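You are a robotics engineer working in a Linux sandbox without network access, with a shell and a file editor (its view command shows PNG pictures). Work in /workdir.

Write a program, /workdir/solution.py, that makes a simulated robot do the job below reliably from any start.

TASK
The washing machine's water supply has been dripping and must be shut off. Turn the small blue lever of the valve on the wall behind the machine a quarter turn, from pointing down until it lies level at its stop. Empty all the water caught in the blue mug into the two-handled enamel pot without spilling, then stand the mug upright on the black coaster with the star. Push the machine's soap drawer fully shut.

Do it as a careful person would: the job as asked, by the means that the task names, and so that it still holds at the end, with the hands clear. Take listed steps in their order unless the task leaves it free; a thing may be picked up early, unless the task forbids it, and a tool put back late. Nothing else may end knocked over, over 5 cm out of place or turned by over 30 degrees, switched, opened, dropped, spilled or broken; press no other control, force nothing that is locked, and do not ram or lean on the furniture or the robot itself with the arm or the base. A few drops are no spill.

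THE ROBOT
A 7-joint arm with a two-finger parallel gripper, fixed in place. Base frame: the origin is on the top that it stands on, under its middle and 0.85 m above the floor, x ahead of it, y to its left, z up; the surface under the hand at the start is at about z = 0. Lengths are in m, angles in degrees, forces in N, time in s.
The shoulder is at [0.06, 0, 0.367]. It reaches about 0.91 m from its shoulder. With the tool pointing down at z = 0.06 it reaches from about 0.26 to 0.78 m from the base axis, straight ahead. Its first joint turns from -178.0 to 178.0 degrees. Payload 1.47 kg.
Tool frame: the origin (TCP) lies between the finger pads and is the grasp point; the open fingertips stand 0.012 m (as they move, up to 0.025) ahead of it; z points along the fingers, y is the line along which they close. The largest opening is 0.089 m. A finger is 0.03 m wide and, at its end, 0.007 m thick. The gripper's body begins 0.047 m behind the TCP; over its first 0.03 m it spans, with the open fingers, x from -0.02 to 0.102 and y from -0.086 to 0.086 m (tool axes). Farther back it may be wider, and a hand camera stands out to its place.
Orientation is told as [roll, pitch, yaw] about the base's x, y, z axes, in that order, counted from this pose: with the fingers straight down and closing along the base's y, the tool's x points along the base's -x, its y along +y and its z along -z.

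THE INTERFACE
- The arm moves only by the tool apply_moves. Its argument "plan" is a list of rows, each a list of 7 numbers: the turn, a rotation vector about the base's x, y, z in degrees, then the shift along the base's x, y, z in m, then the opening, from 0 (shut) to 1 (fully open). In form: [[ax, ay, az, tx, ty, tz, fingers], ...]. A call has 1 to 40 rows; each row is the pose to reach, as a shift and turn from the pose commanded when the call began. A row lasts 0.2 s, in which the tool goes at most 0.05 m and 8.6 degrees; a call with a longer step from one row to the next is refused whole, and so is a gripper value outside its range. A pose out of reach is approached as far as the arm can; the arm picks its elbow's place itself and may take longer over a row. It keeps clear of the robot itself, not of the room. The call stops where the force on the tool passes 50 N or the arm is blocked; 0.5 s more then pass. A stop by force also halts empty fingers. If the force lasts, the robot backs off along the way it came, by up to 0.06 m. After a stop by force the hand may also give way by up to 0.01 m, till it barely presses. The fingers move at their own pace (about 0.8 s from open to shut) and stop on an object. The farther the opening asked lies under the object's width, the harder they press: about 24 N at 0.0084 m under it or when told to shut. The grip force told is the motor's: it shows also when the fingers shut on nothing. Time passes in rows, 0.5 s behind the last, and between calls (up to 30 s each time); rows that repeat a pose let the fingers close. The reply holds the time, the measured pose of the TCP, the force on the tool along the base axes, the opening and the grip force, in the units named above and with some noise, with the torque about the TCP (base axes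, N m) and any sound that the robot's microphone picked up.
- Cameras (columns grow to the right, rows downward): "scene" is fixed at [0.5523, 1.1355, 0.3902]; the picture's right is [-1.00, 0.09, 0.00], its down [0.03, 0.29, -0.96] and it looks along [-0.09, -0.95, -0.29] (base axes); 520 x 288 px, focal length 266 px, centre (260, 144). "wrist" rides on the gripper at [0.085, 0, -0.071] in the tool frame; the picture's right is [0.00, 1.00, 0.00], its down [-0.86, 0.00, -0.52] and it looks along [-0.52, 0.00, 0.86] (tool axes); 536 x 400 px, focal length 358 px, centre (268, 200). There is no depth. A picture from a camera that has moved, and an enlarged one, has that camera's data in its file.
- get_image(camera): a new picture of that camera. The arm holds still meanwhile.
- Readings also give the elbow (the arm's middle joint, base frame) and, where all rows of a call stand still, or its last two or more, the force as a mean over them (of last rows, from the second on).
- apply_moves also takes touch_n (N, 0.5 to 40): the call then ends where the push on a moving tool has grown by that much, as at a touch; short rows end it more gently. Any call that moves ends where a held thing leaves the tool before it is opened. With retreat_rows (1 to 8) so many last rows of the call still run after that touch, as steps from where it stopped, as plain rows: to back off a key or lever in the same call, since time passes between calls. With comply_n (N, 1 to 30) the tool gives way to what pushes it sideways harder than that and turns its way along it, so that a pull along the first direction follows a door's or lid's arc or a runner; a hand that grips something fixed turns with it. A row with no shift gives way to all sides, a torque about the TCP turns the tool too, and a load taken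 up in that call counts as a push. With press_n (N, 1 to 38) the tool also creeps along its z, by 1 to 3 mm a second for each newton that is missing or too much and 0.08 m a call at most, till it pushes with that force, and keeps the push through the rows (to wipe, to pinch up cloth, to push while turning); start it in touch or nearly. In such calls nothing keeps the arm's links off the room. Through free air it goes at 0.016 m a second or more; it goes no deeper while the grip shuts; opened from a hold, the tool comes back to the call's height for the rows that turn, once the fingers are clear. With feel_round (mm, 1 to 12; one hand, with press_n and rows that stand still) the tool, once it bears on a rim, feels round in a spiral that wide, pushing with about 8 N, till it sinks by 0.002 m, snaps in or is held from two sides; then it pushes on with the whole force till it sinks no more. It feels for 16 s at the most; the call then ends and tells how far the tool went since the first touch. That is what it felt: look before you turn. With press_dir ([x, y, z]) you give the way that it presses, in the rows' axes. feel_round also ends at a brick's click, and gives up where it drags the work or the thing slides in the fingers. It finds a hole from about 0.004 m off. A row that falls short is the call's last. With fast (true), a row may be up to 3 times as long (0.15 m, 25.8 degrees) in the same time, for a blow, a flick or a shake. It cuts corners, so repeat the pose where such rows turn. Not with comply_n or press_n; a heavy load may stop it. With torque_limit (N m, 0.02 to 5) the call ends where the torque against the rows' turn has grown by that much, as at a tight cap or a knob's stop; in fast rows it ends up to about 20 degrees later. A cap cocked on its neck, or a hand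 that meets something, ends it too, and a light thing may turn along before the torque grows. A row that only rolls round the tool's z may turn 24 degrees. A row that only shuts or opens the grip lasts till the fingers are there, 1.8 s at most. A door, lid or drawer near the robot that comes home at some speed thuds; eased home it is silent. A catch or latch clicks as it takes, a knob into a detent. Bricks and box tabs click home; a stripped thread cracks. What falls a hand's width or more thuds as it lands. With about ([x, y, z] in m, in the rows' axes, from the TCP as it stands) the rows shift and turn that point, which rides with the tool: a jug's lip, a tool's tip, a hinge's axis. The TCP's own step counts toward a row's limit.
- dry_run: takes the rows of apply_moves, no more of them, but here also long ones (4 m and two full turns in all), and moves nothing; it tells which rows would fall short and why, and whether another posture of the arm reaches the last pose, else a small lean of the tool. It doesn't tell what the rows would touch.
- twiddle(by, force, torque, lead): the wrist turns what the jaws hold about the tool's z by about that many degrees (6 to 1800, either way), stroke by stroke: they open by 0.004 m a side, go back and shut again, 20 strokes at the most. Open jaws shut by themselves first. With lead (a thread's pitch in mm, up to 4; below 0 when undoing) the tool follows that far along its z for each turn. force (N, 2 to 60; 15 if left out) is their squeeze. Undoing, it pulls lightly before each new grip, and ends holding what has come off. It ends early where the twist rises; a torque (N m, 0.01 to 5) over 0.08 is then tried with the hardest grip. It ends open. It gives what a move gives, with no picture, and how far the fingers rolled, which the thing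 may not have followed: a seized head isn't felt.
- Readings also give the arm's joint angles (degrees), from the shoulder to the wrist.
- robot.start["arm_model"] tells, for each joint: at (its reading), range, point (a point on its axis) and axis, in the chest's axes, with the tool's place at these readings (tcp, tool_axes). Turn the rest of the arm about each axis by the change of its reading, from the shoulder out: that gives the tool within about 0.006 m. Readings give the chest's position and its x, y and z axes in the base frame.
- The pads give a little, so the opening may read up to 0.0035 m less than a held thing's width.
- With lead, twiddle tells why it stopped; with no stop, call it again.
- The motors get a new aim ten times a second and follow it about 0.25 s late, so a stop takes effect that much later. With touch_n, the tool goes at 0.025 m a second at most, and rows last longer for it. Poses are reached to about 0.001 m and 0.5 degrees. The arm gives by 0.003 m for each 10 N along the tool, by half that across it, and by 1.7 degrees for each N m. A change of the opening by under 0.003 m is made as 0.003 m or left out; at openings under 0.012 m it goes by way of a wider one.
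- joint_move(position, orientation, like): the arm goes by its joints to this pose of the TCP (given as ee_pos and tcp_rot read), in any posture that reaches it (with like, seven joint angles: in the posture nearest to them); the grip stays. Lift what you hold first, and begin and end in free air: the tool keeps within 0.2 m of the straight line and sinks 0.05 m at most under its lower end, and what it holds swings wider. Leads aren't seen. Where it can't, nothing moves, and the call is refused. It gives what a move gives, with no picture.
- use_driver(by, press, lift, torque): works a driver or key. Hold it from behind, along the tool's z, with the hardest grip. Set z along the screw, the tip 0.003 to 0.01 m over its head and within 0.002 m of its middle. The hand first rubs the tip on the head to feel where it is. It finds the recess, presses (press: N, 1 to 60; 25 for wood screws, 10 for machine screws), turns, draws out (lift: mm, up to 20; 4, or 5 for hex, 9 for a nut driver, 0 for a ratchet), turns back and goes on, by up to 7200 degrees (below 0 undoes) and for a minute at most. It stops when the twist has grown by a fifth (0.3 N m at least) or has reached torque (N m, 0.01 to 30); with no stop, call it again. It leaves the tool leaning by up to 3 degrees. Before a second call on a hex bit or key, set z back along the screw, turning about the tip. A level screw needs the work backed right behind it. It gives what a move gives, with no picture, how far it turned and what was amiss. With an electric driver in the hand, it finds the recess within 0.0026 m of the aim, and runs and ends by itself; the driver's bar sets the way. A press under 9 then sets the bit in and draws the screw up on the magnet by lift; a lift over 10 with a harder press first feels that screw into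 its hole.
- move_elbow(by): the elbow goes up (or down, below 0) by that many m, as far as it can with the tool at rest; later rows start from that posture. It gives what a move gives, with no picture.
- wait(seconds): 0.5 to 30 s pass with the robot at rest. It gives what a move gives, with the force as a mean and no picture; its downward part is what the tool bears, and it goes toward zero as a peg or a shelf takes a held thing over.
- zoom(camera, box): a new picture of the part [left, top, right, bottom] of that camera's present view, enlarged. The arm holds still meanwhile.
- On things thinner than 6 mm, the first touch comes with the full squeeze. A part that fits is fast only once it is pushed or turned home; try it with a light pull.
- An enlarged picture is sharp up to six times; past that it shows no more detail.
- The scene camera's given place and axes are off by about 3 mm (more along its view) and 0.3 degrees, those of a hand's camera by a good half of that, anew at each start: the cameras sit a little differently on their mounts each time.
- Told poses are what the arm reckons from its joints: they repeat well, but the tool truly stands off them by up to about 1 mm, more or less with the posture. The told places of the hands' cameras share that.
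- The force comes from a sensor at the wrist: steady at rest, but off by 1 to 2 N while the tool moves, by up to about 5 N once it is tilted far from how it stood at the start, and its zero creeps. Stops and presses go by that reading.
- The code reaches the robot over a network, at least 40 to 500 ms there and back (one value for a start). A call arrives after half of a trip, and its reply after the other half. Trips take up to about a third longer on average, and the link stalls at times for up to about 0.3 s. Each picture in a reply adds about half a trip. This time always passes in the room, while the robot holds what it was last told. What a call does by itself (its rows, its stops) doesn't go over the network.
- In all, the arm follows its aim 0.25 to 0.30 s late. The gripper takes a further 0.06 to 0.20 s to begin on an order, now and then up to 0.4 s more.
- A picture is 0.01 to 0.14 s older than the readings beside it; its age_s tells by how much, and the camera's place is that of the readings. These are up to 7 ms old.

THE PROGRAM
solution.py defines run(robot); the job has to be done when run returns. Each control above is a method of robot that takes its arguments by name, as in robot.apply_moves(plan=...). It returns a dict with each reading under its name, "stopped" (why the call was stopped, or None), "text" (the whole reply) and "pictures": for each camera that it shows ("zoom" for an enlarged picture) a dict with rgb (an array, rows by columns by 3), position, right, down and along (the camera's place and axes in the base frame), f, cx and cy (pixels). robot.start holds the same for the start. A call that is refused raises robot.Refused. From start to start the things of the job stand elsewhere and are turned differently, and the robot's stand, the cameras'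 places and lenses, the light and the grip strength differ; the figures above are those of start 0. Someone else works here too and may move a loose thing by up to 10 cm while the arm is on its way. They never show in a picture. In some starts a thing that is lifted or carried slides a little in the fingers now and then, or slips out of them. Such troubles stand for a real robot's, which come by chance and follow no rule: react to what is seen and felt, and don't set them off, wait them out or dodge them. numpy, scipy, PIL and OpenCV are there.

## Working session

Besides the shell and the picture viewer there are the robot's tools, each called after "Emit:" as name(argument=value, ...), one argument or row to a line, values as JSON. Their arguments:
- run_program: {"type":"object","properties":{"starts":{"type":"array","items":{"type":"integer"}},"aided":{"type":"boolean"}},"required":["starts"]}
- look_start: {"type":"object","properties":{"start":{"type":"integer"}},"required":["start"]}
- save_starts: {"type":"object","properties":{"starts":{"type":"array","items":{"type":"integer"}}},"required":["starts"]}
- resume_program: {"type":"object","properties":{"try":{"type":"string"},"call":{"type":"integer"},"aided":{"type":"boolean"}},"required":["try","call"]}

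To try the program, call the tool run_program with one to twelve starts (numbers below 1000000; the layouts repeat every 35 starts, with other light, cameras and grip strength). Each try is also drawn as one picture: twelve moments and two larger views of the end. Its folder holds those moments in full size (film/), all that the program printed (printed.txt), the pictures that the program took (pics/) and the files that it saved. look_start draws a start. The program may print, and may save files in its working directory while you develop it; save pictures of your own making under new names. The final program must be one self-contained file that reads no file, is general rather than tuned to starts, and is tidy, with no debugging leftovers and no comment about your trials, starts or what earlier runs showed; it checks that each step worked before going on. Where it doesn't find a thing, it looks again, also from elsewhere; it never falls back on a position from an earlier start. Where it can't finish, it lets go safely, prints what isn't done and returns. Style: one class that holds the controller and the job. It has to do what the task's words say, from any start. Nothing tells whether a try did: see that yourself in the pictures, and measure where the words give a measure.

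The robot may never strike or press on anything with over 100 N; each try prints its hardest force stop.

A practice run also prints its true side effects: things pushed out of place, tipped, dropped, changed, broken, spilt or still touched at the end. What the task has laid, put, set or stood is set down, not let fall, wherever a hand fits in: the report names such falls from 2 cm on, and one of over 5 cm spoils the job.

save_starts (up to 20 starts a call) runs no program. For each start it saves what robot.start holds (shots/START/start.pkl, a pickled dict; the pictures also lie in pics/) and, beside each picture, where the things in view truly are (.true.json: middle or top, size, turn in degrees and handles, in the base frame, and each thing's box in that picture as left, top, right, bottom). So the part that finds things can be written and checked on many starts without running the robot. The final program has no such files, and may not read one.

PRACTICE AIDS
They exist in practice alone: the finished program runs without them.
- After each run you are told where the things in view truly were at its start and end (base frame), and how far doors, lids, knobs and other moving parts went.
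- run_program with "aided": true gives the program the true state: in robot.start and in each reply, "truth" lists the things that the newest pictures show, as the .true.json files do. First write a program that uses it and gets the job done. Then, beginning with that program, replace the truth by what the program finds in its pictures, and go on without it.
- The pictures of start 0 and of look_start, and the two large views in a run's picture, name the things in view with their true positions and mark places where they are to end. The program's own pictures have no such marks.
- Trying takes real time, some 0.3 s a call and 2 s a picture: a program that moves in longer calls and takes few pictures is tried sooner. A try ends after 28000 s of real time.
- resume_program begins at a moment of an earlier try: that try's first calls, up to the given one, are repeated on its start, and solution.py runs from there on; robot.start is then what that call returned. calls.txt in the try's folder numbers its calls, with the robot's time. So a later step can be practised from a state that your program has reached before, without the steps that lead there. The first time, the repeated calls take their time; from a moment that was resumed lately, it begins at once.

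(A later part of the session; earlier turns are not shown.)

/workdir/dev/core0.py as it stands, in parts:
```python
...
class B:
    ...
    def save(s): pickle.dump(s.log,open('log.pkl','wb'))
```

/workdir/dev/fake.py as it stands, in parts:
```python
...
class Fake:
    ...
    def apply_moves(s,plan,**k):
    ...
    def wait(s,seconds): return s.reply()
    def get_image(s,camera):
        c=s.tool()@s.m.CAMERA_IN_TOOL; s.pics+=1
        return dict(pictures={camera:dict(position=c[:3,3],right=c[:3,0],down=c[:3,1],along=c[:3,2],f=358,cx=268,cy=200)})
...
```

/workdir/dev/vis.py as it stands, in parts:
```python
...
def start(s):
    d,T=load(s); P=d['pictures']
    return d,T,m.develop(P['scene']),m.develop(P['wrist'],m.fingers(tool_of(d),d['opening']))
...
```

Emit:
run_program(
  starts=[144,145,146,147,148,149,150,151,152,153,154,155],
)

```text
start 144: the program ran to its end; ended at 272 s after 141 calls; force stops 0; side effects: none; picture: runs/031_start144/film.png
truly, at the start (base frame, m): washer stop valve lever middle [0.58, -0.441, 0.226], turned to 0.0 degrees (shut 0.0, open 90.0); mug middle [0.362, -0.075, 0.048], turned -153.0 degrees; enamel dye pot middle [0.508, -0.335, 0.05], turned -16.0 degrees; powdered coaster middle [0.203, -0.217, 0.004], turned 10.0 degrees; washing machine soap drawer middle [0.636, 0.103, -0.08], slid to 0.1 (shut 0.0, open 0.2); laundry detergent middle [0.6, -0.38, 0.692], turned -180.0 degrees; laundry detergent middle [0.36, -0.38, 0.692], turned -180.0 degrees
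truly, at the end (base frame, m): washer stop valve lever middle [0.604, -0.441, 0.25], turned to 90.0 degrees (shut 0.0, open 90.0); mug middle [0.185, -0.217, 0.056], turned -178.0 degrees; enamel dye pot middle [0.508, -0.335, 0.05], turned -16.0 degrees; powdered coaster middle [0.203, -0.217, 0.004], turned 10.0 degrees; washing machine soap drawer middle [0.636, 0.003, -0.08], slid to 0.0 (shut 0.0, open 0.2); washing machine plug middle [0.27, -0.481, 0.243], turned 180.0 degrees; washing machine cord middle [0.294, -0.484, 0.062]; laundry detergent middle [0.6, -0.38, 0.692], turned -180.0 degrees; powdered coaster middle [0.24, -0.351, 0.004], turned -90.0 degrees; laundry detergent middle [0.36, -0.38, 0.692], turned -180.0 degrees
truly, parts that move: washer stop valve lever turns from 0 (shut) to 90 (open) degrees: 0 at the start, 0 to 90 on the way, 90 at the end; washing machine soap drawer slides from 0 (shut) to 200 (open) mm: 100 at the start, 0 to 100 on the way, 0 at the end; washing machine program dial turns from 0 (shut) to 315 (open) degrees: -0 at the start, -0 to -0 on the way, -0 at the end; tumble dryer water tank slides from 0 (shut) to 200 (open) mm: 0 at the start, 0 to 0 on the way, 0 at the end; washing machine door turns from 0 (shut) to 130 (open) degrees: 0 at the start, 0 to 0 on the way, 0 at the end
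All steps are done.

start 145: the program ran to its end; ended at 212 s after 120 calls; force stops 0; side effects: none; picture: runs/031_start145/film.png
truly, at the start (base frame, m): washer stop valve lever middle [0.722, 0.098, 0.226], turned to 0.0 degrees (shut 0.0, open 90.0); mug middle [0.242, 0.197, 0.048], turned 128.0 degrees; enamel dye pot middle [0.524, 0.398, 0.05], turned 117.0 degrees; powdered coaster middle [0.555, 0.062, 0.004], turned 154.0 degrees; washing machine soap drawer middle [0.376, 0.522, -0.08], slid to 0.1 (shut 0.0, open 0.2); laundry detergent middle [0.523, -0.014, 0.692], turned -135.0 degrees; small spray bottle middle [0.354, -0.184, 0.662], turned -135.0 degrees; washing machine plug middle [0.531, -0.149, 0.243], turned -135.0 degrees; laundry detergent middle [0.693, 0.156, 0.692], turned -135.0 degrees
truly, at the end (base frame, m): washer stop valve lever middle [0.739, 0.115, 0.25], turned to 90.0 degrees (shut 0.0, open 90.0); mug middle [0.537, 0.069, 0.056], turned 159.0 degrees; enamel dye pot middle [0.524, 0.398, 0.05], turned 117.0 degrees; powdered coaster middle [0.555, 0.062, 0.004], turned 154.0 degrees; washing machine soap drawer middle [0.447, 0.452, -0.08], slid to 0.0 (shut 0.0, open 0.2); powdered coaster middle [0.419, -0.005, 0.004], turned -45.0 degrees; washing machine cord middle [0.55, -0.134, 0.062]; laundry detergent middle [0.693, 0.156, 0.692], turned -135.0 degrees
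truly, parts that move: washer stop valve lever turns from 0 (shut) to 90 (open) degrees: 0 at the start, 0 to 90 on the way, 90 at the end; washing machine soap drawer slides from 0 (shut) to 200 (open) mm: 100 at the start, -0 to 100 on the way, 0 at the end; washing machine program dial turns from 0 (shut) to 315 (open) degrees: -0 at the start, -0 to -0 on the way, -0 at the end; tumble dryer water tank slides from 0 (shut) to 200 (open) mm: 0 at the start, 0 to 0 on the way, 0 at the end; washing machine power button slides from 0 (shut) to 2 (open) mm: -0 at the start, -0 to -0 on the way, -0 at the end; washing machine door turns from 0 (shut) to 130 (open) degrees: 0 at the start, 0 to 0 on the way, 0 at the end
All steps are done.

start 146: the program ran to its end; ended at 221 s after 124 calls; force stops 0; side effects: none; picture: runs/031_start146/film.png
truly, at the start (base frame, m): washer stop valve lever middle [0.58, -0.442, 0.226], turned to 0.0 degrees (shut 0.0, open 90.0); mug middle [0.388, 0.01, 0.048], turned -174.0 degrees; enamel dye pot middle [0.606, -0.053, 0.05], turned 70.0 degrees; powdered coaster middle [0.498, -0.313, 0.004], turned 66.0 degrees; washing machine soap drawer middle [0.636, 0.103, -0.08], slid to 0.1 (shut 0.0, open 0.2)
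truly, at the end (base frame, m): washer stop valve lever middle [0.604, -0.442, 0.25], turned to 90.0 degrees (shut 0.0, open 90.0); mug middle [0.481, -0.318, 0.056], turned -158.0 degrees; enamel dye pot middle [0.606, -0.053, 0.05], turned 70.0 degrees; powdered coaster middle [0.498, -0.313, 0.004], turned 66.0 degrees; washing machine soap drawer middle [0.636, 0.003, -0.08], slid to 0.0 (shut 0.0, open 0.2); laundry detergent middle [0.6, -0.38, 0.692], turned 180.0 degrees; washing machine cord middle [0.294, -0.484, 0.062]; laundry detergent middle [0.36, -0.38, 0.692], turned 180.0 degrees; powdered coaster middle [0.24, -0.266, 0.004], turned -90.0 degrees
truly, parts that move: washer stop valve lever turns from 0 (shut) to 90 (open) degrees: 0 at the start, 0 to 90 on the way, 90 at the end; washing machine soap drawer slides from 0 (shut) to 200 (open) mm: 100 at the start, -0 to 100 on the way, 0 at the end; washing machine program dial turns from 0 (shut) to 315 (open) degrees: -0 at the start, -0 to -0 on the way, -0 at the end; tumble dryer water tank slides from 0 (shut) to 200 (open) mm: 0 at the start, 0 to 0 on the way, 0 at the end; washing machine power button slides from 0 (shut) to 2 (open) mm: -0 at the start, -0 to -0 on the way, -0 at the end; washing machine door turns from 0 (shut) to 130 (open) degrees: 0 at the start, 0 to 0 on the way, 0 at the end
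All steps are done.

start 147: the program ran to its end; ended at 231 s after 136 calls; force stops 0; side effects: none; picture: runs/031_start147/film.png
truly, at the start (base frame, m): washer stop valve lever middle [0.722, 0.098, 0.226], turned to 0.0 degrees (shut 0.0, open 90.0); mug middle [0.243, 0.194, 0.048], turned -91.0 degrees; enamel dye pot middle [0.513, 0.359, 0.05], turned -56.0 degrees; powdered coaster middle [0.617, 0.116, 0.004], turned 85.0 degrees; washing machine soap drawer middle [0.376, 0.522, -0.08], slid to 0.1 (shut 0.0, open 0.2); laundry detergent middle [0.523, -0.014, 0.692], turned -135.0 degrees; laundry detergent middle [0.693, 0.156, 0.692], turned -135.0 degrees
truly, at the end (base frame, m): washer stop valve lever middle [0.739, 0.115, 0.25], turned to 90.0 degrees (shut 0.0, open 90.0); mug middle [0.628, 0.106, 0.056], turned -30.0 degrees; enamel dye pot middle [0.513, 0.359, 0.05], turned -56.0 degrees; powdered coaster middle [0.617, 0.115, 0.004], turned 85.0 degrees; washing machine soap drawer middle [0.447, 0.452, -0.08], slid to 0.0 (shut 0.0, open 0.2); washing machine plug middle [0.531, -0.149, 0.243], turned -135.0 degrees; laundry detergent middle [0.693, 0.156, 0.692], turned -135.0 degrees; powdered coaster middle [0.356, -0.016, 0.004], turned -45.0 degrees
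truly, parts that move: washer stop valve lever turns from 0 (shut) to 90 (open) degrees: 0 at the start, 0 to 90 on the way, 90 at the end; washing machine soap drawer slides from 0 (shut) to 200 (open) mm: 100 at the start, -0 to 100 on the way, 0 at the end; washing machine program dial turns from 0 (shut) to 315 (open) degrees: -0 at the start, -0 to -0 on the way, -0 at the end; tumble dryer water tank slides from 0 (shut) to 200 (open) mm: 0 at the start, 0 to 0 on the way, 0 at the end; washing machine door turns from 0 (shut) to 130 (open) degrees: 0 at the start, 0 to 0 on the way, 0 at the end
All steps are done.

start 148: the program ran to its end; ended at 233 s after 136 calls; force stops 0; side effects: none; picture: runs/031_start148/film.png
truly, at the start (base frame, m): washer stop valve lever middle [0.687, 0.133, 0.226], turned to 0.0 degrees (shut 0.0, open 90.0); mug middle [0.355, 0.214, 0.048], turned -13.0 degrees; enamel dye pot middle [0.513, 0.39, 0.05], turned 37.0 degrees; powdered coaster middle [0.491, 0.101, 0.004], turned 144.0 degrees; washing machine soap drawer middle [0.341, 0.557, -0.08], slid to 0.1 (shut 0.0, open 0.2); laundry detergent middle [0.658, 0.191, 0.692], turned -135.0 degrees; laundry detergent middle [0.488, 0.021, 0.692], turned -135.0 degrees
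truly, at the end (base frame, m): washer stop valve lever middle [0.704, 0.15, 0.25], turned to 90.0 degrees (shut 0.0, open 90.0); mug middle [0.5, 0.117, 0.056], turned 61.0 degrees; enamel dye pot middle [0.513, 0.39, 0.05], turned 37.0 degrees; powdered coaster middle [0.492, 0.101, 0.004], turned 144.0 degrees; washing machine soap drawer middle [0.412, 0.487, -0.08], slid to 0.0 (shut 0.0, open 0.2); powdered coaster middle [0.371, 0.017, 0.004], turned -45.0 degrees; laundry detergent middle [0.658, 0.191, 0.692], turned -135.0 degrees
truly, parts that move: washer stop valve lever turns from 0 (shut) to 90 (open) degrees: 0 at the start, 0 to 90 on the way, 90 at the end; washing machine soap drawer slides from 0 (shut) to 200 (open) mm: 100 at the start, -0 to 100 on the way, 0 at the end; washing machine program dial turns from 0 (shut) to 315 (open) degrees: -0 at the start, -0 to -0 on the way, -0 at the end; washing machine power button slides from 0 (shut) to 2 (open) mm: -0 at the start, -0 to -0 on the way, -0 at the end; washing machine door turns from 0 (shut) to 130 (open) degrees: 0 at the start, 0 to 0 on the way, 0 at the end
All steps are done.

start 149: the program ran to its end; ended at 237 s after 128 calls; force stops 0; side effects: none; picture: runs/031_start149/film.png
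truly, at the start (base frame, m): washer stop valve lever middle [0.722, 0.098, 0.226], turned to 0.0 degrees (shut 0.0, open 90.0); mug middle [0.29, 0.208, 0.048], turned 114.0 degrees; enamel dye pot middle [0.633, 0.227, 0.05], turned -169.0 degrees; powdered coaster middle [0.53, -0.001, 0.004], turned -127.0 degrees; washing machine soap drawer middle [0.377, 0.522, -0.08], slid to 0.1 (shut 0.0, open 0.2); washing machine plug middle [0.531, -0.149, 0.243], turned -135.0 degrees; small spray bottle middle [0.354, -0.184, 0.662], turned -135.0 degrees; powdered coaster middle [0.344, -0.081, 0.004], turned -45.0 degrees; laundry detergent middle [0.523, -0.014, 0.692], turned -135.0 degrees; washing machine cord middle [0.55, -0.134, 0.062]; tumble dryer plug middle [0.283, -0.396, 0.243], turned -135.0 degrees
truly, at the end (base frame, m): washer stop valve lever middle [0.739, 0.115, 0.25], turned to 90.0 degrees (shut 0.0, open 90.0); mug middle [0.518, 0.011, 0.056], turned 138.0 degrees; enamel dye pot middle [0.633, 0.227, 0.05], turned -169.0 degrees; powdered coaster middle [0.53, -0.001, 0.004], turned -127.0 degrees; washing machine soap drawer middle [0.447, 0.451, -0.08], slid to 0.0 (shut 0.0, open 0.2); laundry detergent middle [0.693, 0.156, 0.692], turned -135.0 degrees
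truly, parts that move: washer stop valve lever turns from 0 (shut) to 90 (open) degrees: 0 at the start, 0 to 90 on the way, 90 at the end; washing machine soap drawer slides from 0 (shut) to 200 (open) mm: 100 at the start, -0 to 100 on the way, 0 at the end; washing machine program dial turns from 0 (shut) to 315 (open) degrees: -0 at the start, -0 to -0 on the way, -0 at the end; tumble dryer water tank slides from 0 (shut) to 200 (open) mm: 0 at the start, 0 to 0 on the way, 0 at the end; washing machine door turns from 0 (shut) to 130 (open) degrees: 0 at the start, 0 to 0 on the way, 0 at the end
All steps are done.

start 150: the program ran to its end; ended at 287 s after 144 calls; force stops 0; side effects: none; picture: runs/031_start150/film.png
truly, at the start (base frame, m): washer stop valve lever middle [0.722, 0.098, 0.226], turned to 0.0 degrees (shut 0.0, open 90.0); mug middle [0.215, 0.253, 0.048], turned -15.0 degrees; enamel dye pot middle [0.392, 0.373, 0.05], turned -128.0 degrees; powdered coaster middle [0.611, 0.197, 0.004], turned -8.0 degrees; washing machine soap drawer middle [0.377, 0.522, -0.08], slid to 0.1 (shut 0.0, open 0.2); washing machine plug middle [0.531, -0.149, 0.243], turned -135.0 degrees; powdered coaster middle [0.34, -0.001, 0.004], turned -45.0 degrees; washing machine cord middle [0.55, -0.134, 0.062]; small spray bottle middle [0.354, -0.184, 0.662], turned -135.0 degrees; laundry detergent middle [0.523, -0.014, 0.692], turned -135.0 degrees; tumble dryer plug middle [0.283, -0.396, 0.243], turned -135.0 degrees
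truly, at the end (base frame, m): washer stop valve lever middle [0.739, 0.115, 0.25], turned to 90.0 degrees (shut 0.0, open 90.0); mug middle [0.602, 0.214, 0.056], turned 110.0 degrees; enamel dye pot middle [0.392, 0.373, 0.05], turned -128.0 degrees; powdered coaster middle [0.611, 0.197, 0.004], turned -8.0 degrees; washing machine soap drawer middle [0.447, 0.451, -0.08], slid to 0.0 (shut 0.0, open 0.2); laundry detergent middle [0.693, 0.156, 0.692], turned -135.0 degrees; washing machine cord middle [0.55, -0.134, 0.062]; laundry detergent middle [0.523, -0.014, 0.692], turned -135.0 degrees
truly, parts that move: washer stop valve lever turns from 0 (shut) to 90 (open) degrees: 0 at the start, 0 to 90 on the way, 90 at the end; washing machine soap drawer slides from 0 (shut) to 200 (open) mm: 100 at the start, -0 to 100 on the way, 0 at the end; washing machine program dial turns from 0 (shut) to 315 (open) degrees: -0 at the start, -0 to -0 on the way, -0 at the end; tumble dryer water tank slides from 0 (shut) to 200 (open) mm: 0 at the start, 0 to 0 on the way, 0 at the end; washing machine door turns from 0 (shut) to 130 (open) degrees: 0 at the start, 0 to 0 on the way, 0 at the end
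All steps are done.

start 151: the program ran to its end; ended at 219 s after 121 calls; force stops 0; side effects: none; picture: runs/031_start151/film.png
truly, at the start (base frame, m): washer stop valve lever middle [0.133, -0.758, 0.226], turned to 0.0 degrees (shut 0.0, open 90.0); mug middle [0.165, -0.234, 0.048], turned 100.0 degrees; enamel dye pot middle [0.436, -0.521, 0.05], turned -150.0 degrees; powdered coaster middle [0.152, -0.689, 0.004], turned -99.0 degrees; washing machine soap drawer middle [0.558, -0.412, -0.08], slid to 0.1 (shut 0.0, open 0.2)
truly, at the end (base frame, m): washer stop valve lever middle [0.15, -0.775, 0.25], turned to 90.0 degrees (shut 0.0, open 90.0); mug middle [0.136, -0.697, 0.056], turned -154.0 degrees; enamel dye pot middle [0.436, -0.521, 0.05], turned -150.0 degrees; powdered coaster middle [0.152, -0.689, 0.004], turned -99.0 degrees; washing machine soap drawer middle [0.487, -0.483, -0.08], slid to 0.0 (shut 0.0, open 0.2); powdered coaster middle [0.041, -0.465, 0.004], turned -135.0 degrees
truly, parts that move: washer stop valve lever turns from 0 (shut) to 90 (open) degrees: 0 at the start, 0 to 90 on the way, 90 at the end; washing machine soap drawer slides from 0 (shut) to 200 (open) mm: 100 at the start, -0 to 100 on the way, 0 at the end; washing machine program dial turns from 0 (shut) to 315 (open) degrees: -0 at the start, -0 to -0 on the way, -0 at the end; tumble dryer water tank slides from 0 (shut) to 200 (open) mm: 0 at the start, 0 to 0 on the way, 0 at the end; washing machine power button slides from 0 (shut) to 2 (open) mm: -0 at the start, -0 to -0 on the way, -0 at the end; washing machine door turns from 0 (shut) to 130 (open) degrees: 0 at the start, 0 to 0 on the way, 0 at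 the end
All steps are done.

start 152: the program ran to its end; ended at 249 s after 133 calls; force stops 0; side effects: none; picture: runs/031_start152/film.png
truly, at the start (base frame, m): washer stop valve lever middle [0.68, -0.442, 0.226], turned to 0.0 degrees (shut 0.0, open 90.0); mug middle [0.348, 0.023, 0.048], turned -91.0 degrees; enamel dye pot middle [0.742, -0.11, 0.05], turned -178.0 degrees; powdered coaster middle [0.699, -0.426, 0.004], turned -9.0 degrees; washing machine soap drawer middle [0.736, 0.103, -0.08], slid to 0.1 (shut 0.0, open 0.2); small spray bottle middle [0.22, -0.38, 0.662], turned 180.0 degrees; washing machine plug middle [0.37, -0.481, 0.243], turned 180.0 degrees; laundry detergent middle [0.46, -0.38, 0.692], turned 180.0 degrees; tumble dryer plug middle [0.02, -0.481, 0.243], turned 180.0 degrees
truly, at the end (base frame, m): washer stop valve lever middle [0.704, -0.442, 0.25], turned to 90.0 degrees (shut 0.0, open 90.0); mug middle [0.713, -0.437, 0.056], turned -31.0 degrees; enamel dye pot middle [0.742, -0.11, 0.05], turned -178.0 degrees; washing machine soap drawer middle [0.736, 0.003, -0.08], slid to 0.0 (shut 0.0, open 0.2); washing machine plug middle [0.37, -0.481, 0.243], turned 180.0 degrees; powdered coaster middle [0.446, -0.3, 0.004], turned -90.0 degrees; laundry detergent middle [0.7, -0.38, 0.692], turned 180.0 degrees; washing machine cord middle [0.394, -0.484, 0.062]; laundry detergent middle [0.46, -0.38, 0.692], turned 180.0 degrees
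truly, parts that move: washer stop valve lever turns from 0 (shut) to 90 (open) degrees: 0 at the start, 0 to 90 on the way, 90 at the end; washing machine soap drawer slides from 0 (shut) to 200 (open) mm: 100 at the start, -0 to 100 on the way, 0 at the end; tumble dryer water tank slides from 0 (shut) to 200 (open) mm: 0 at the start, 0 to 0 on the way, 0 at the end; washing machine program dial turns from 0 (shut) to 315 (open) degrees: -0 at the start, -0 to -0 on the way, -0 at the end; washing machine power button slides from 0 (shut) to 2 (open) mm: -0 at the start, -0 to -0 on the way, -0 at the end; washing machine start button slides from 0 (shut) to 2 (open) mm: -0 at the start, -0 to -0 on the way, -0 at the end; washing machine door turns from 0 (shut) to 130 (open) degrees: 0 at the start, 0 to 0 on the way, 0 at the end
All steps are done.

start 153: the program ran to its end; ended at 224 s after 136 calls; force stops 0; side effects: none; picture: runs/031_start153/film.png
truly, at the start (base frame, m): washer stop valve lever middle [0.722, 0.098, 0.226], turned to 0.0 degrees (shut 0.0, open 90.0); mug middle [0.42, 0.182, 0.048], turned 52.0 degrees; enamel dye pot middle [0.549, 0.38, 0.05], turned -45.0 degrees; powdered coaster middle [0.668, 0.17, 0.004], turned -68.0 degrees; washing machine soap drawer middle [0.377, 0.522, -0.08], slid to 0.1 (shut 0.0, open 0.2); laundry detergent middle [0.693, 0.156, 0.692], turned -135.0 degrees; laundry detergent middle [0.523, -0.014, 0.692], turned -135.0 degrees
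truly, at the end (base frame, m): washer stop valve lever middle [0.739, 0.115, 0.25], turned to 90.0 degrees (shut 0.0, open 90.0); mug middle [0.66, 0.187, 0.056], turned 129.0 degrees; enamel dye pot middle [0.549, 0.38, 0.05], turned -45.0 degrees; powdered coaster middle [0.668, 0.17, 0.004], turned -68.0 degrees; washing machine soap drawer middle [0.447, 0.451, -0.08], slid to 0.0 (shut 0.0, open 0.2); washing machine plug middle [0.531, -0.149, 0.243], turned -135.0 degrees; powdered coaster middle [0.457, 0.033, 0.004], turned -45.0 degrees; washing machine cord middle [0.55, -0.134, 0.062]; laundry detergent middle [0.693, 0.156, 0.692], turned -135.0 degrees
truly, parts that move: washer stop valve lever turns from 0 (shut) to 90 (open) degrees: 0 at the start, 0 to 90 on the way, 90 at the end; washing machine soap drawer slides from 0 (shut) to 200 (open) mm: 100 at the start, -0 to 100 on the way, 0 at the end; washing machine program dial turns from 0 (shut) to 315 (open) degrees: -0 at the start, -0 to -0 on the way, -0 at the end; washing machine power button slides from 0 (shut) to 2 (open) mm: -0 at the start, -0 to -0 on the way, -0 at the end; washing machine door turns from 0 (shut) to 130 (open) degrees: 0 at the start, 0 to 0 on the way, 0 at the end
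All steps are done.

start 154: the program ran to its end; ended at 313 s after 236 calls; force stops 0; side effects: tea mug tipped; spilled 79 ml or g; something was spilt; picture: runs/031_start154/film.png
truly, at the start (base frame, m): washer stop valve lever middle [0.63, -0.442, 0.226], turned to 0.0 degrees (shut 0.0, open 90.0); mug middle [0.329, -0.175, 0.048], turned 28.0 degrees; enamel dye pot middle [0.693, -0.072, 0.05], turned 112.0 degrees; powdered coaster middle [0.484, -0.315, 0.004], turned 171.0 degrees; washing machine soap drawer middle [0.686, 0.103, -0.08], slid to 0.1 (shut 0.0, open 0.2); laundry detergent middle [0.41, -0.38, 0.692], turned 180.0 degrees
truly, at the end (base frame, m): washer stop valve lever middle [0.654, -0.442, 0.25], turned to 90.0 degrees (shut 0.0, open 90.0); mug middle [0.295, -0.287, 0.033], turned -39.0 degrees; enamel dye pot middle [0.693, -0.072, 0.05], turned 112.0 degrees; powdered coaster middle [0.484, -0.315, 0.004], turned 171.0 degrees; washing machine soap drawer middle [0.686, 0.103, -0.08], slid to 0.1 (shut 0.0, open 0.2); powdered coaster middle [0.346, -0.307, 0.004], turned -88.0 degrees; washing machine plug middle [0.32, -0.481, 0.243], turned 180.0 degrees; laundry detergent middle [0.41, -0.38, 0.692], turned 180.0 degrees
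truly, parts that move: washer stop valve lever turns from 0 (shut) to 90 (open) degrees: 0 at the start, 0 to 90 on the way, 90 at the end; washing machine soap drawer slides from 0 (shut) to 200 (open) mm: 100 at the start, 100 to 100 on the way, 100 at the end; washing machine program dial turns from 0 (shut) to 315 (open) degrees: -0 at the start, -0 to -0 on the way, -0 at the end; tumble dryer water tank slides from 0 (shut) to 200 (open) mm: 0 at the start, 0 to 0 on the way, 0 at the end
Not done: empty the mug into the pot; stand the mug on the coaster; shut the soap drawer; see that all still holds. Reason: the mug is not to be seen standing on the machine.
The mug slipped out of the fingers on the way; water may have been spilled.

start 155: the program ran to its end; ended at 236 s after 137 calls; force stops 0; side effects: none; picture: runs/031_start155/film.png
truly, at the start (base frame, m): washer stop valve lever middle [0.758, 0.134, 0.226], turned to 0.0 degrees (shut 0.0, open 90.0); mug middle [0.235, 0.182, 0.048], turned -93.0 degrees; enamel dye pot middle [0.479, 0.337, 0.05], turned -120.0 degrees; powdered coaster middle [0.65, 0.142, 0.004], turned 47.0 degrees; washing machine soap drawer middle [0.412, 0.558, -0.08], slid to 0.1 (shut 0.0, open 0.2); washing machine plug middle [0.566, -0.113, 0.243], turned -135.0 degrees; powdered coaster middle [0.394, 0.016, 0.004], turned -45.0 degrees; washing machine cord middle [0.585, -0.099, 0.062]
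truly, at the end (base frame, m): washer stop valve lever middle [0.775, 0.151, 0.25], turned to 90.0 degrees (shut 0.0, open 90.0); mug middle [0.656, 0.127, 0.056], turned -78.0 degrees; enamel dye pot middle [0.479, 0.337, 0.05], turned -120.0 degrees; powdered coaster middle [0.65, 0.142, 0.004], turned 47.0 degrees; washing machine soap drawer middle [0.482, 0.487, -0.08], slid to 0.0 (shut 0.0, open 0.2); washing machine plug middle [0.566, -0.113, 0.243], turned -135.0 degrees; washing machine cord middle [0.585, -0.099, 0.062]
truly, parts that move: washer stop valve lever turns from 0 (shut) to 90 (open) degrees: 0 at the start, 0 to 90 on the way, 90 at the end; washing machine soap drawer slides from 0 (shut) to 200 (open) mm: 100 at the start, -0 to 100 on the way, 0 at the end; washing machine program dial turns from 0 (shut) to 315 (open) degrees: -0 at the start, -0 to -0 on the way, -0 at the end; tumble dryer water tank slides from 0 (shut) to 200 (open) mm: 0 at the start, 0 to 0 on the way, 0 at the end; washing machine power button slides from 0 (shut) to 2 (open) mm: -0 at the start, -0 to -0 on the way, -0 at the end; washing machine door turns from 0 (shut) to 130 (open) degrees: 0 at the start, 0 to 0 on the way, 0 at the end
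All steps are done.
```

View /workdir/runs/031_start154/film.png

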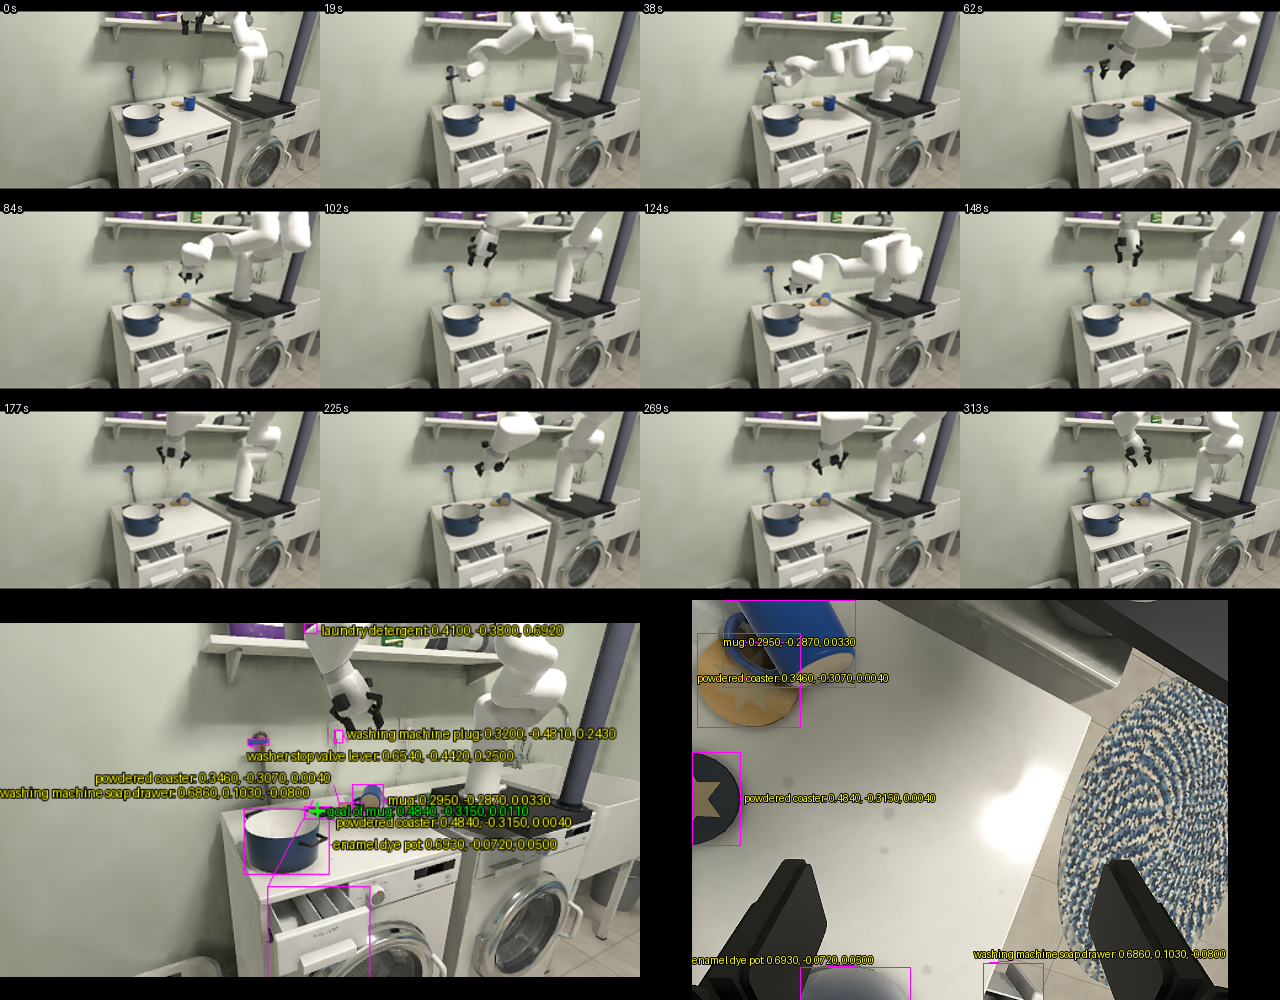

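```bash
cd /workdir/runs; awk '$1>=34 && $1<=62' 031_start154/calls.txt | tr '\n' ';'
```

```text
34 58.5 s joint_move;35 59.3 s joint_move;36 59.4 s get_image;37 62.2 s joint_move;38 62.3 s get_image;39 65.3 s joint_move;40 67.0 s joint_move;41 67.1 s get_image;42 71.0 s joint_move;43 71.0 s get_image;44 76.0 s apply_moves;45 76.1 s get_image;46 77.8 s apply_moves;47 77.8 s get_image;48 80.2 s apply_moves;49 80.2 s get_image;50 83.8 s apply_moves;51 85.3 s apply_moves;52 88.3 s apply_moves;53 90.0 s joint_move;54 90.1 s get_image;55 93.2 s joint_move;56 93.3 s get_image;57 95.6 s joint_move;58 97.4 s joint_move;59 97.5 s get_image;60 99.5 s joint_move;61 99.5 s get_image;62 101.7 s joint_move;
```

```bash
cd /workdir; cat > solution.py <<'P'
def run(robot):
    print(robot.start["text"])
P
python3 - <<'P'
from PIL import Image, ImageDraw
import glob,json
W=Image.new('RGB',(4*335,250))
s='/workdir/runs/031_start154'
fs=sorted(glob.glob(s+'/pics/*_wrist.png'))
idx=[int(l.split()[0]) for l in open(s+'/calls.txt') if 'get_image' in l]
k=idx.index(45)+1
for c in range(4):
    im=Image.open(fs[k+c]).convert('RGB').resize((335,250),Image.LANCZOS); ImageDraw.Draw(im).text((3,3),f'call {idx[k+c-1]}',fill=(255,0,0)); W.paste(im,(335*c,0))
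W.save('/workdir/dev/m.png')
P
```

```text
(no output)
```

Emit:
resume_program(
  try="031_start154",
  call=50,
)

```text
start 154: the program ran to its end; ended at 84 s after 0 calls; force stops 0; side effects: tea mug tipped; spilled 79 ml or g; something was spilt; picture: runs/032_start154/film.png
truly, at the start (base frame, m): washer stop valve lever middle [0.63, -0.442, 0.226], turned to 0.0 degrees (shut 0.0, open 90.0); mug middle [0.329, -0.175, 0.048], turned 28.0 degrees; enamel dye pot middle [0.693, -0.072, 0.05], turned 112.0 degrees; powdered coaster middle [0.484, -0.315, 0.004], turned 171.0 degrees; washing machine soap drawer middle [0.686, 0.103, -0.08], slid to 0.1 (shut 0.0, open 0.2); laundry detergent middle [0.41, -0.38, 0.692], turned 180.0 degrees
truly, at the end (base frame, m): washer stop valve lever middle [0.654, -0.442, 0.25], turned to 90.0 degrees (shut 0.0, open 90.0); mug middle [0.295, -0.286, 0.034], turned -39.0 degrees; enamel dye pot middle [0.693, -0.072, 0.05], turned 112.0 degrees; powdered coaster middle [0.484, -0.315, 0.004], turned 171.0 degrees; washing machine soap drawer middle [0.686, 0.103, -0.08], slid to 0.1 (shut 0.0, open 0.2); powdered coaster middle [0.345, -0.306, 0.004], turned -89.0 degrees; washing machine plug middle [0.32, -0.481, 0.243], turned 180.0 degrees; washing machine cord middle [0.344, -0.484, 0.062]; washing machine program dial middle [0.505, 0.094, -0.073], turned to -0.0 degrees (shut 0.0, open 315.0); tumble dryer water tank middle [0.038, 0.032, -0.082], slid to 0.0 (shut 0.0, open 0.2)
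truly, parts that move: washer stop valve lever turns from 0 (shut) to 90 (open) degrees: 0 at the start, 0 to 90 on the way, 90 at the end; washing machine soap drawer slides from 0 (shut) to 200 (open) mm: 100 at the start, 100 to 100 on the way, 100 at the end; washing machine program dial turns from 0 (shut) to 315 (open) degrees: -0 at the start, -0 to -0 on the way, -0 at the end; tumble dryer water tank slides from 0 (shut) to 200 (open) mm: 0 at the start, 0 to 0 on the way, 0 at the end
clock: 83.8
ee_pos: [0.3157, -0.1783, 0.2025]
tcp_rot: [-0.5, 41.0, 45.5]
wrist_force: [-0.5, 1.4, 0.6]
wrist_torque: [-0.11, -0.07, 0.09]
opening: 0.0619
finger_force: 0.1
joint angles: [79.3, 70.9, -89.9, 145.1, 36.2, 64.8, 85.6]
elbow: [0.163, 0.2621, 0.463]
joints allow a turn about the tool's z of: [110.0, -320.0]
chest position: [-0.0, 0.0001, 0.3668]
chest axes: [[1.0, 0.0, 0.0], [0.0, 1.0, 0.0], [0.0, 0.0, 1.0]]
stopped in row 8: the held thing left the tool; the commanded pose is now the measured one
```

View /workdir/dev/m.png

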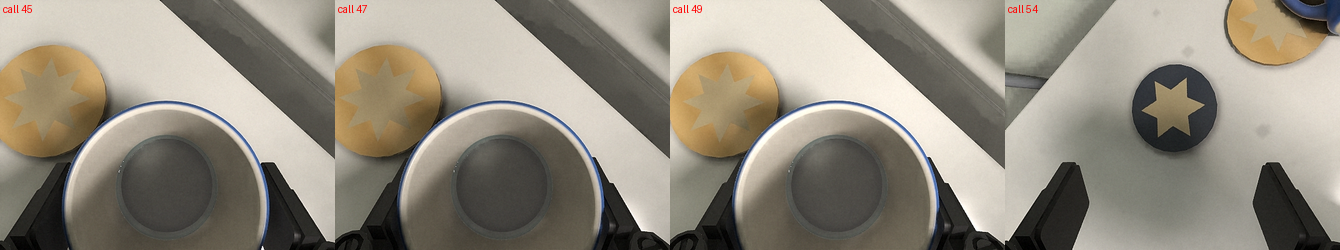

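```bash
cd /workdir; cat > dev/slip_t.py <<'P'
import numpy as np
def run(robot):
    yaw = np.radians(robot.start["tcp_rot"][2] + 180); f = np.array([np.cos(yaw), np.sin(yaw), 0]) * DX
    if DX: robot.apply_moves(plan=[[0, 0, 0, *(f * k / 3), 1.0] for k in (1, 2, 3, 3)])
    r = robot.apply_moves(plan=[[0] * 6 + [G]] * 2); print(r["opening"], r["finger_force"])
    r = robot.apply_moves(plan=[[0, 0, 0, 0, 0, z, G] for z in (0.001, 0.003, 0.006, 0.009, 0.011, 0.012)]); print(r["opening"], r["finger_force"], r["wrist_force"])
    robot.wait(seconds=1.5)
    r = robot.apply_moves(plan=[[0, 0, 0, 0, 0, z, G] for z in (0, 0.006, 0.02, 0.039, 0.057, 0.076, 0.095, 0.114) + (0.118,) * 14])
    print(r["ee_pos"], r["opening"], r["finger_force"], r["wrist_force"], r["stopped"])
    robot.wait(seconds=2)
P
(echo "DX, G = 0.0, 0.7"; cat dev/slip_t.py) > solution.py
```

```text
(no output)
```

Emit:
resume_program(
  try="031_start154",
  call=44,
)

```text
start 154: the program ran to its end; ended at 86 s after 5 calls; force stops 0; side effects: tea mug tipped; spilled 79 ml or g; something was spilt; picture: runs/033_start154/film.png
truly, at the start (base frame, m): washer stop valve lever middle [0.63, -0.442, 0.226], turned to 0.0 degrees (shut 0.0, open 90.0); mug middle [0.329, -0.175, 0.048], turned 28.0 degrees; enamel dye pot middle [0.693, -0.072, 0.05], turned 112.0 degrees; powdered coaster middle [0.484, -0.315, 0.004], turned 171.0 degrees; washing machine soap drawer middle [0.686, 0.103, -0.08], slid to 0.1 (shut 0.0, open 0.2); laundry detergent middle [0.41, -0.38, 0.692], turned 180.0 degrees
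truly, at the end (base frame, m): washer stop valve lever middle [0.654, -0.442, 0.25], turned to 90.0 degrees (shut 0.0, open 90.0); mug middle [0.24, -0.24, 0.056], turned -50.0 degrees; enamel dye pot middle [0.693, -0.072, 0.05], turned 112.0 degrees; powdered coaster middle [0.484, -0.315, 0.004], turned 171.0 degrees; washing machine soap drawer middle [0.686, 0.103, -0.08], slid to 0.1 (shut 0.0, open 0.2); powdered coaster middle [0.336, -0.3, 0.004], turned -90.0 degrees; washing machine plug middle [0.32, -0.481, 0.243], turned 180.0 degrees; washing machine cord middle [0.344, -0.484, 0.062]; washing machine program dial middle [0.505, 0.094, -0.073], turned to -0.0 degrees (shut 0.0, open 315.0); tumble dryer water tank middle [0.038, 0.032, -0.082], slid to 0.0 (shut 0.0, open 0.2)
truly, parts that move: washer stop valve lever turns from 0 (shut) to 90 (open) degrees: 0 at the start, 0 to 90 on the way, 90 at the end; washing machine soap drawer slides from 0 (shut) to 200 (open) mm: 100 at the start, 100 to 100 on the way, 100 at the end; washing machine program dial turns from 0 (shut) to 315 (open) degrees: -0 at the start, -0 to -0 on the way, -0 at the end; tumble dryer water tank slides from 0 (shut) to 200 (open) mm: 0 at the start, 0 to 0 on the way, 0 at the end
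0.0788 27.9
0.0788 28.1 [-0.2, 0.8, -3.2]
[0.3153, -0.1804, 0.2028] 0.0619 0.1 [-0.5, 1.1, 0.6] stopped in row 9: the held thing left the tool; the commanded pose is now the measured one
```

```bash
cd /workdir; (echo "DX, G = 0.004, 0.7"; cat dev/slip_t.py) > solution.py
```

```text
(no output)
```

Emit:
resume_program(
  try="031_start154",
  call=44,
)

```text
start 154: the program ran to its end; ended at 90 s after 6 calls; force stops 0; side effects: tea mug is still touched; picture: runs/034_start154/film.png
truly, at the start (base frame, m): washer stop valve lever middle [0.63, -0.442, 0.226], turned to 0.0 degrees (shut 0.0, open 90.0); mug middle [0.329, -0.175, 0.048], turned 28.0 degrees; enamel dye pot middle [0.693, -0.072, 0.05], turned 112.0 degrees; powdered coaster middle [0.484, -0.315, 0.004], turned 171.0 degrees; washing machine soap drawer middle [0.686, 0.103, -0.08], slid to 0.1 (shut 0.0, open 0.2); laundry detergent middle [0.41, -0.38, 0.692], turned 180.0 degrees
truly, at the end (base frame, m): washer stop valve lever middle [0.654, -0.442, 0.25], turned to 90.0 degrees (shut 0.0, open 90.0); mug middle [0.329, -0.174, 0.177], turned 27.0 degrees; enamel dye pot middle [0.693, -0.072, 0.05], turned 112.0 degrees; powdered coaster middle [0.484, -0.315, 0.004], turned 171.0 degrees; washing machine soap drawer middle [0.686, 0.103, -0.08], slid to 0.1 (shut 0.0, open 0.2); powdered coaster middle [0.336, -0.3, 0.004], turned -90.0 degrees; washing machine plug middle [0.32, -0.481, 0.243], turned 180.0 degrees; washing machine cord middle [0.344, -0.484, 0.062]; washing machine program dial middle [0.505, 0.094, -0.073], turned to -0.0 degrees (shut 0.0, open 315.0)
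truly, parts that move: washer stop valve lever turns from 0 (shut) to 90 (open) degrees: 0 at the start, 0 to 90 on the way, 90 at the end; washing machine soap drawer slides from 0 (shut) to 200 (open) mm: 100 at the start, 100 to 100 on the way, 100 at the end; washing machine program dial turns from 0 (shut) to 315 (open) degrees: -0 at the start, -0 to -0 on the way, -0 at the end; tumble dryer water tank slides from 0 (shut) to 200 (open) mm: 0 at the start, 0 to 0 on the way, 0 at the end
0.0788 27.1
0.0788 28.4 [-0.5, 1.2, -3.0]
[0.3128, -0.1827, 0.2042] 0.0788 28.1 [-0.4, 1.2, -2.9] None
```

```bash
cd /workdir; (echo "DX, G = 0.00001, 0.7"; cat dev/slip_t.py) > solution.py
```

```text
(no output)
```

Emit:
resume_program(
  try="031_start154",
  call=44,
)

```text
start 154: the program ran to its end; ended at 90 s after 6 calls; force stops 0; side effects: tea mug is still touched; picture: runs/035_start154/film.png
truly, at the start (base frame, m): washer stop valve lever middle [0.63, -0.442, 0.226], turned to 0.0 degrees (shut 0.0, open 90.0); mug middle [0.329, -0.175, 0.048], turned 28.0 degrees; enamel dye pot middle [0.693, -0.072, 0.05], turned 112.0 degrees; powdered coaster middle [0.484, -0.315, 0.004], turned 171.0 degrees; washing machine soap drawer middle [0.686, 0.103, -0.08], slid to 0.1 (shut 0.0, open 0.2); laundry detergent middle [0.41, -0.38, 0.692], turned 180.0 degrees
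truly, at the end (base frame, m): washer stop valve lever middle [0.654, -0.442, 0.25], turned to 90.0 degrees (shut 0.0, open 90.0); mug middle [0.329, -0.175, 0.178], turned 28.0 degrees; enamel dye pot middle [0.693, -0.072, 0.05], turned 112.0 degrees; powdered coaster middle [0.484, -0.315, 0.004], turned 171.0 degrees; washing machine soap drawer middle [0.686, 0.103, -0.08], slid to 0.1 (shut 0.0, open 0.2); powdered coaster middle [0.336, -0.3, 0.004], turned -90.0 degrees; washing machine plug middle [0.32, -0.481, 0.243], turned 180.0 degrees; washing machine cord middle [0.344, -0.484, 0.062]; washing machine program dial middle [0.505, 0.094, -0.073], turned to -0.0 degrees (shut 0.0, open 315.0)
truly, parts that move: washer stop valve lever turns from 0 (shut) to 90 (open) degrees: 0 at the start, 0 to 90 on the way, 90 at the end; washing machine soap drawer slides from 0 (shut) to 200 (open) mm: 100 at the start, 100 to 100 on the way, 100 at the end; washing machine program dial turns from 0 (shut) to 315 (open) degrees: -0 at the start, -0 to -0 on the way, -0 at the end; tumble dryer water tank slides from 0 (shut) to 200 (open) mm: 0 at the start, 0 to 0 on the way, 0 at the end
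0.0788 27.4
0.0788 28.0 [-0.7, 1.1, -2.8]
[0.316, -0.1801, 0.2044] 0.0788 28.1 [-0.5, 1.1, -3.0] None
```

```bash
cd /workdir; (echo "DX, G = 0.0, 0.855"; cat dev/slip_t.py) > solution.py
```

```text
(no output)
```

Emit:
resume_program(
  try="031_start154",
  call=44,
)

```text
start 154: the program ran to its end; ended at 86 s after 5 calls; force stops 0; side effects: none; picture: runs/036_start154/film.png
truly, at the start (base frame, m): washer stop valve lever middle [0.63, -0.442, 0.226], turned to 0.0 degrees (shut 0.0, open 90.0); mug middle [0.329, -0.175, 0.048], turned 28.0 degrees; enamel dye pot middle [0.693, -0.072, 0.05], turned 112.0 degrees; powdered coaster middle [0.484, -0.315, 0.004], turned 171.0 degrees; washing machine soap drawer middle [0.686, 0.103, -0.08], slid to 0.1 (shut 0.0, open 0.2); laundry detergent middle [0.41, -0.38, 0.692], turned 180.0 degrees
truly, at the end (base frame, m): washer stop valve lever middle [0.654, -0.442, 0.25], turned to 90.0 degrees (shut 0.0, open 90.0); mug middle [0.324, -0.186, 0.048], turned 19.0 degrees; enamel dye pot middle [0.693, -0.072, 0.05], turned 112.0 degrees; powdered coaster middle [0.484, -0.315, 0.004], turned 171.0 degrees; washing machine soap drawer middle [0.686, 0.103, -0.08], slid to 0.1 (shut 0.0, open 0.2); powdered coaster middle [0.336, -0.3, 0.004], turned -90.0 degrees; washing machine plug middle [0.32, -0.481, 0.243], turned 180.0 degrees; washing machine cord middle [0.344, -0.484, 0.062]; washing machine program dial middle [0.505, 0.094, -0.073], turned to -0.0 degrees (shut 0.0, open 315.0); tumble dryer water tank middle [0.038, 0.032, -0.082], slid to 0.0 (shut 0.0, open 0.2)
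truly, parts that move: washer stop valve lever turns from 0 (shut) to 90 (open) degrees: 0 at the start, 0 to 90 on the way, 90 at the end; washing machine soap drawer slides from 0 (shut) to 200 (open) mm: 100 at the start, 100 to 100 on the way, 100 at the end; washing machine program dial turns from 0 (shut) to 315 (open) degrees: -0 at the start, -0 to -0 on the way, -0 at the end; tumble dryer water tank slides from 0 (shut) to 200 (open) mm: 0 at the start, 0 to 0 on the way, 0 at the end
0.0788 16.7
0.0788 16.8 [-0.4, 1.0, -3.4]
[0.3147, -0.1804, 0.1593] 0.0745 0.0 [-0.4, 1.2, 0.5] stopped in row 6: the held thing left the tool; the commanded pose is now the measured one
```

```bash
cd /workdir; (echo "DX, G = 0.0, 0.795"; cat dev/slip_t.py) > solution.py
```

```text
(no output)
```

Emit:
resume_program(
  try="031_start154",
  call=44,
)

```text
start 154: the program ran to its end; ended at 90 s after 5 calls; force stops 0; side effects: tea mug is still touched; picture: runs/037_start154/film.png
truly, at the start (base frame, m): washer stop valve lever middle [0.63, -0.442, 0.226], turned to 0.0 degrees (shut 0.0, open 90.0); mug middle [0.329, -0.175, 0.048], turned 28.0 degrees; enamel dye pot middle [0.693, -0.072, 0.05], turned 112.0 degrees; powdered coaster middle [0.484, -0.315, 0.004], turned 171.0 degrees; washing machine soap drawer middle [0.686, 0.103, -0.08], slid to 0.1 (shut 0.0, open 0.2); laundry detergent middle [0.41, -0.38, 0.692], turned 180.0 degrees
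truly, at the end (base frame, m): washer stop valve lever middle [0.654, -0.442, 0.25], turned to 90.0 degrees (shut 0.0, open 90.0); mug middle [0.329, -0.175, 0.178], turned 28.0 degrees; enamel dye pot middle [0.693, -0.072, 0.05], turned 112.0 degrees; powdered coaster middle [0.484, -0.315, 0.004], turned 171.0 degrees; washing machine soap drawer middle [0.686, 0.103, -0.08], slid to 0.1 (shut 0.0, open 0.2); powdered coaster middle [0.336, -0.3, 0.004], turned -90.0 degrees; washing machine plug middle [0.32, -0.481, 0.243], turned 180.0 degrees; washing machine cord middle [0.344, -0.484, 0.062]; washing machine program dial middle [0.505, 0.094, -0.073], turned to -0.0 degrees (shut 0.0, open 315.0)
truly, parts that move: washer stop valve lever turns from 0 (shut) to 90 (open) degrees: 0 at the start, 0 to 90 on the way, 90 at the end; washing machine soap drawer slides from 0 (shut) to 200 (open) mm: 100 at the start, 100 to 100 on the way, 100 at the end; washing machine program dial turns from 0 (shut) to 315 (open) degrees: -0 at the start, -0 to -0 on the way, -0 at the end; tumble dryer water tank slides from 0 (shut) to 200 (open) mm: 0 at the start, 0 to 0 on the way, 0 at the end
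0.0788 27.7
0.0788 27.8 [-0.4, 1.3, -3.2]
[0.3157, -0.18, 0.2042] 0.0788 27.5 [-0.2, 1.4, -3.2] None
```

```bash
cd /workdir; cat > dev/slip_t.py <<'P'
import numpy as np
def run(robot):
    rng = np.random.default_rng(SEED); S = {"r": robot.start, "aim": np.array(robot.start["ee_pos"])}
    yaw = np.radians(robot.start["tcp_rot"][2] + 180); h = np.array([np.cos(yaw), np.sin(yaw), 0]); Z = np.array([0, 0, 1.0])
    p = np.radians(90 - robot.start["tcp_rot"][1]); along = np.cos(p) * h - np.sin(p) * Z
    def rows(R, g):
        r = robot.apply_moves(plan=[[0, 0, 0, *map(float, x), g] for x in R]); S["r"] = r
        S["aim"] = np.array(r["ee_pos"]) if r["stopped"] else S["aim"] + R[-1]; return r
    def go(t, g, v=0.012):
        d = t - S["aim"]; n = int(np.linalg.norm(d) / v) + 2
        return rows([d * (k + 1) / n for k in range(n)], g)
    def mug():
        m = [t for t in robot.get_image(camera="wrist").get("truth", []) if t["name"] == "mug"]
        if not m: return None
        a = np.radians(m[0]["yaw"]); return np.array(m[0]["centre"]) - 0.019 * np.array([np.cos(a), np.sin(a), 0]) - 0.0475 * Z
    out = []
    for k in range(N):
        m = mug()
        if m is None or abs(m[2]) > 0.003: out.append("TIPPED"); break
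        off = (0.015 * np.sin(p) - 0.011 * np.cos(p)) * A + rng.uniform(-0.0015, 0.0015)
        t = m * (1, 1, 0) + 0.071 * Z - 0.004 * along + off * h
        if S["aim"][2] > 0.09: go(t - 0.07 * along, 1.0)
        go(t, 1.0, 0.008); r = rows([np.zeros(3)] * 2, G); f = r["finger_force"]
        rows([z * Z for z in (0.001, 0.003, 0.006, 0.009, 0.011, 0.012)], G); robot.wait(seconds=float(rng.uniform(1, 2)))
        r = rows([z * Z for z in (0, 0.006, 0.02, 0.039, 0.057, 0.076, 0.095, 0.114) + (0.118,) * 12], G)
        if r["stopped"] or r["finger_force"] < 4:
            z = r["ee_pos"][2]; rows([np.zeros(3)] * 2, 1.0); go(S["aim"] - 0.03 * along, 1.0); n = mug()
            out.append("%.0fN OUT@%.2f moved %s" % (f, z, None if n is None else ((n - m) * 1000).round()))
        else:
            n = mug(); slide = S["aim"][2] - t[2] - n[2]
            out.append("%.0fN %.0f" % (f, slide * 1000)); go(S["aim"] - n[2] * Z, G, 0.01); rows([np.zeros(3)] * 2, 1.0)
    print(*out, sep=" | ")
P
(echo "A, G, SEED, N = 1, 0.795, 1, 14"; cat dev/slip_t.py) > solution.py
```

```text
(no output)
```

Emit:
resume_program(
  try="031_start154",
  call=44,
  aided=true,
)

```text
start 154: the program ran to its end; ended at 238 s after 93 calls; force stops 0; side effects: tea mug tipped; spilled 45 ml or g; spilled 34 ml, which were soaked up; something was spilt; picture: runs/038_start154/film.png
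truly, at the start (base frame, m): washer stop valve lever middle [0.63, -0.442, 0.226], turned to 0.0 degrees (shut 0.0, open 90.0); mug middle [0.329, -0.175, 0.048], turned 28.0 degrees; enamel dye pot middle [0.693, -0.072, 0.05], turned 112.0 degrees; powdered coaster middle [0.484, -0.315, 0.004], turned 171.0 degrees; washing machine soap drawer middle [0.686, 0.103, -0.08], slid to 0.1 (shut 0.0, open 0.2); laundry detergent middle [0.41, -0.38, 0.692], turned 180.0 degrees
truly, at the end (base frame, m): washer stop valve lever middle [0.654, -0.442, 0.25], turned to 90.0 degrees (shut 0.0, open 90.0); mug middle [0.174, -0.238, 0.056], turned -79.0 degrees; enamel dye pot middle [0.693, -0.072, 0.05], turned 112.0 degrees; powdered coaster middle [0.484, -0.315, 0.004], turned 171.0 degrees; washing machine soap drawer middle [0.686, 0.103, -0.08], slid to 0.1 (shut 0.0, open 0.2); powdered coaster middle [0.336, -0.3, 0.004], turned -90.0 degrees; washing machine plug middle [0.32, -0.481, 0.243], turned 180.0 degrees; washing machine cord middle [0.344, -0.484, 0.062]; tumble dryer plug middle [-0.03, -0.481, 0.243], turned 180.0 degrees; tumble dryer cord middle [-0.006, -0.484, 0.062]
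truly, parts that move: washer stop valve lever turns from 0 (shut) to 90 (open) degrees: 0 at the start, 0 to 90 on the way, 90 at the end; washing machine soap drawer slides from 0 (shut) to 200 (open) mm: 100 at the start, 100 to 100 on the way, 100 at the end; washing machine program dial turns from 0 (shut) to 315 (open) degrees: -0 at the start, -0 to -0 on the way, -0 at the end; tumble dryer water tank slides from 0 (shut) to 200 (open) mm: 0 at the start, 0 to 0 on the way, 0 at the end
27N 0 | 28N OUT@0.18 moved [-14. -14.   0.] | 28N 0 | 22N 0 | 28N 0 | 28N 1 | 27N 0 | 27N OUT@0.18 moved [-23. -35.   0.] | 28N 1 | 28N OUT@0.20 moved [-96.   9.   8.] | TIPPED
```

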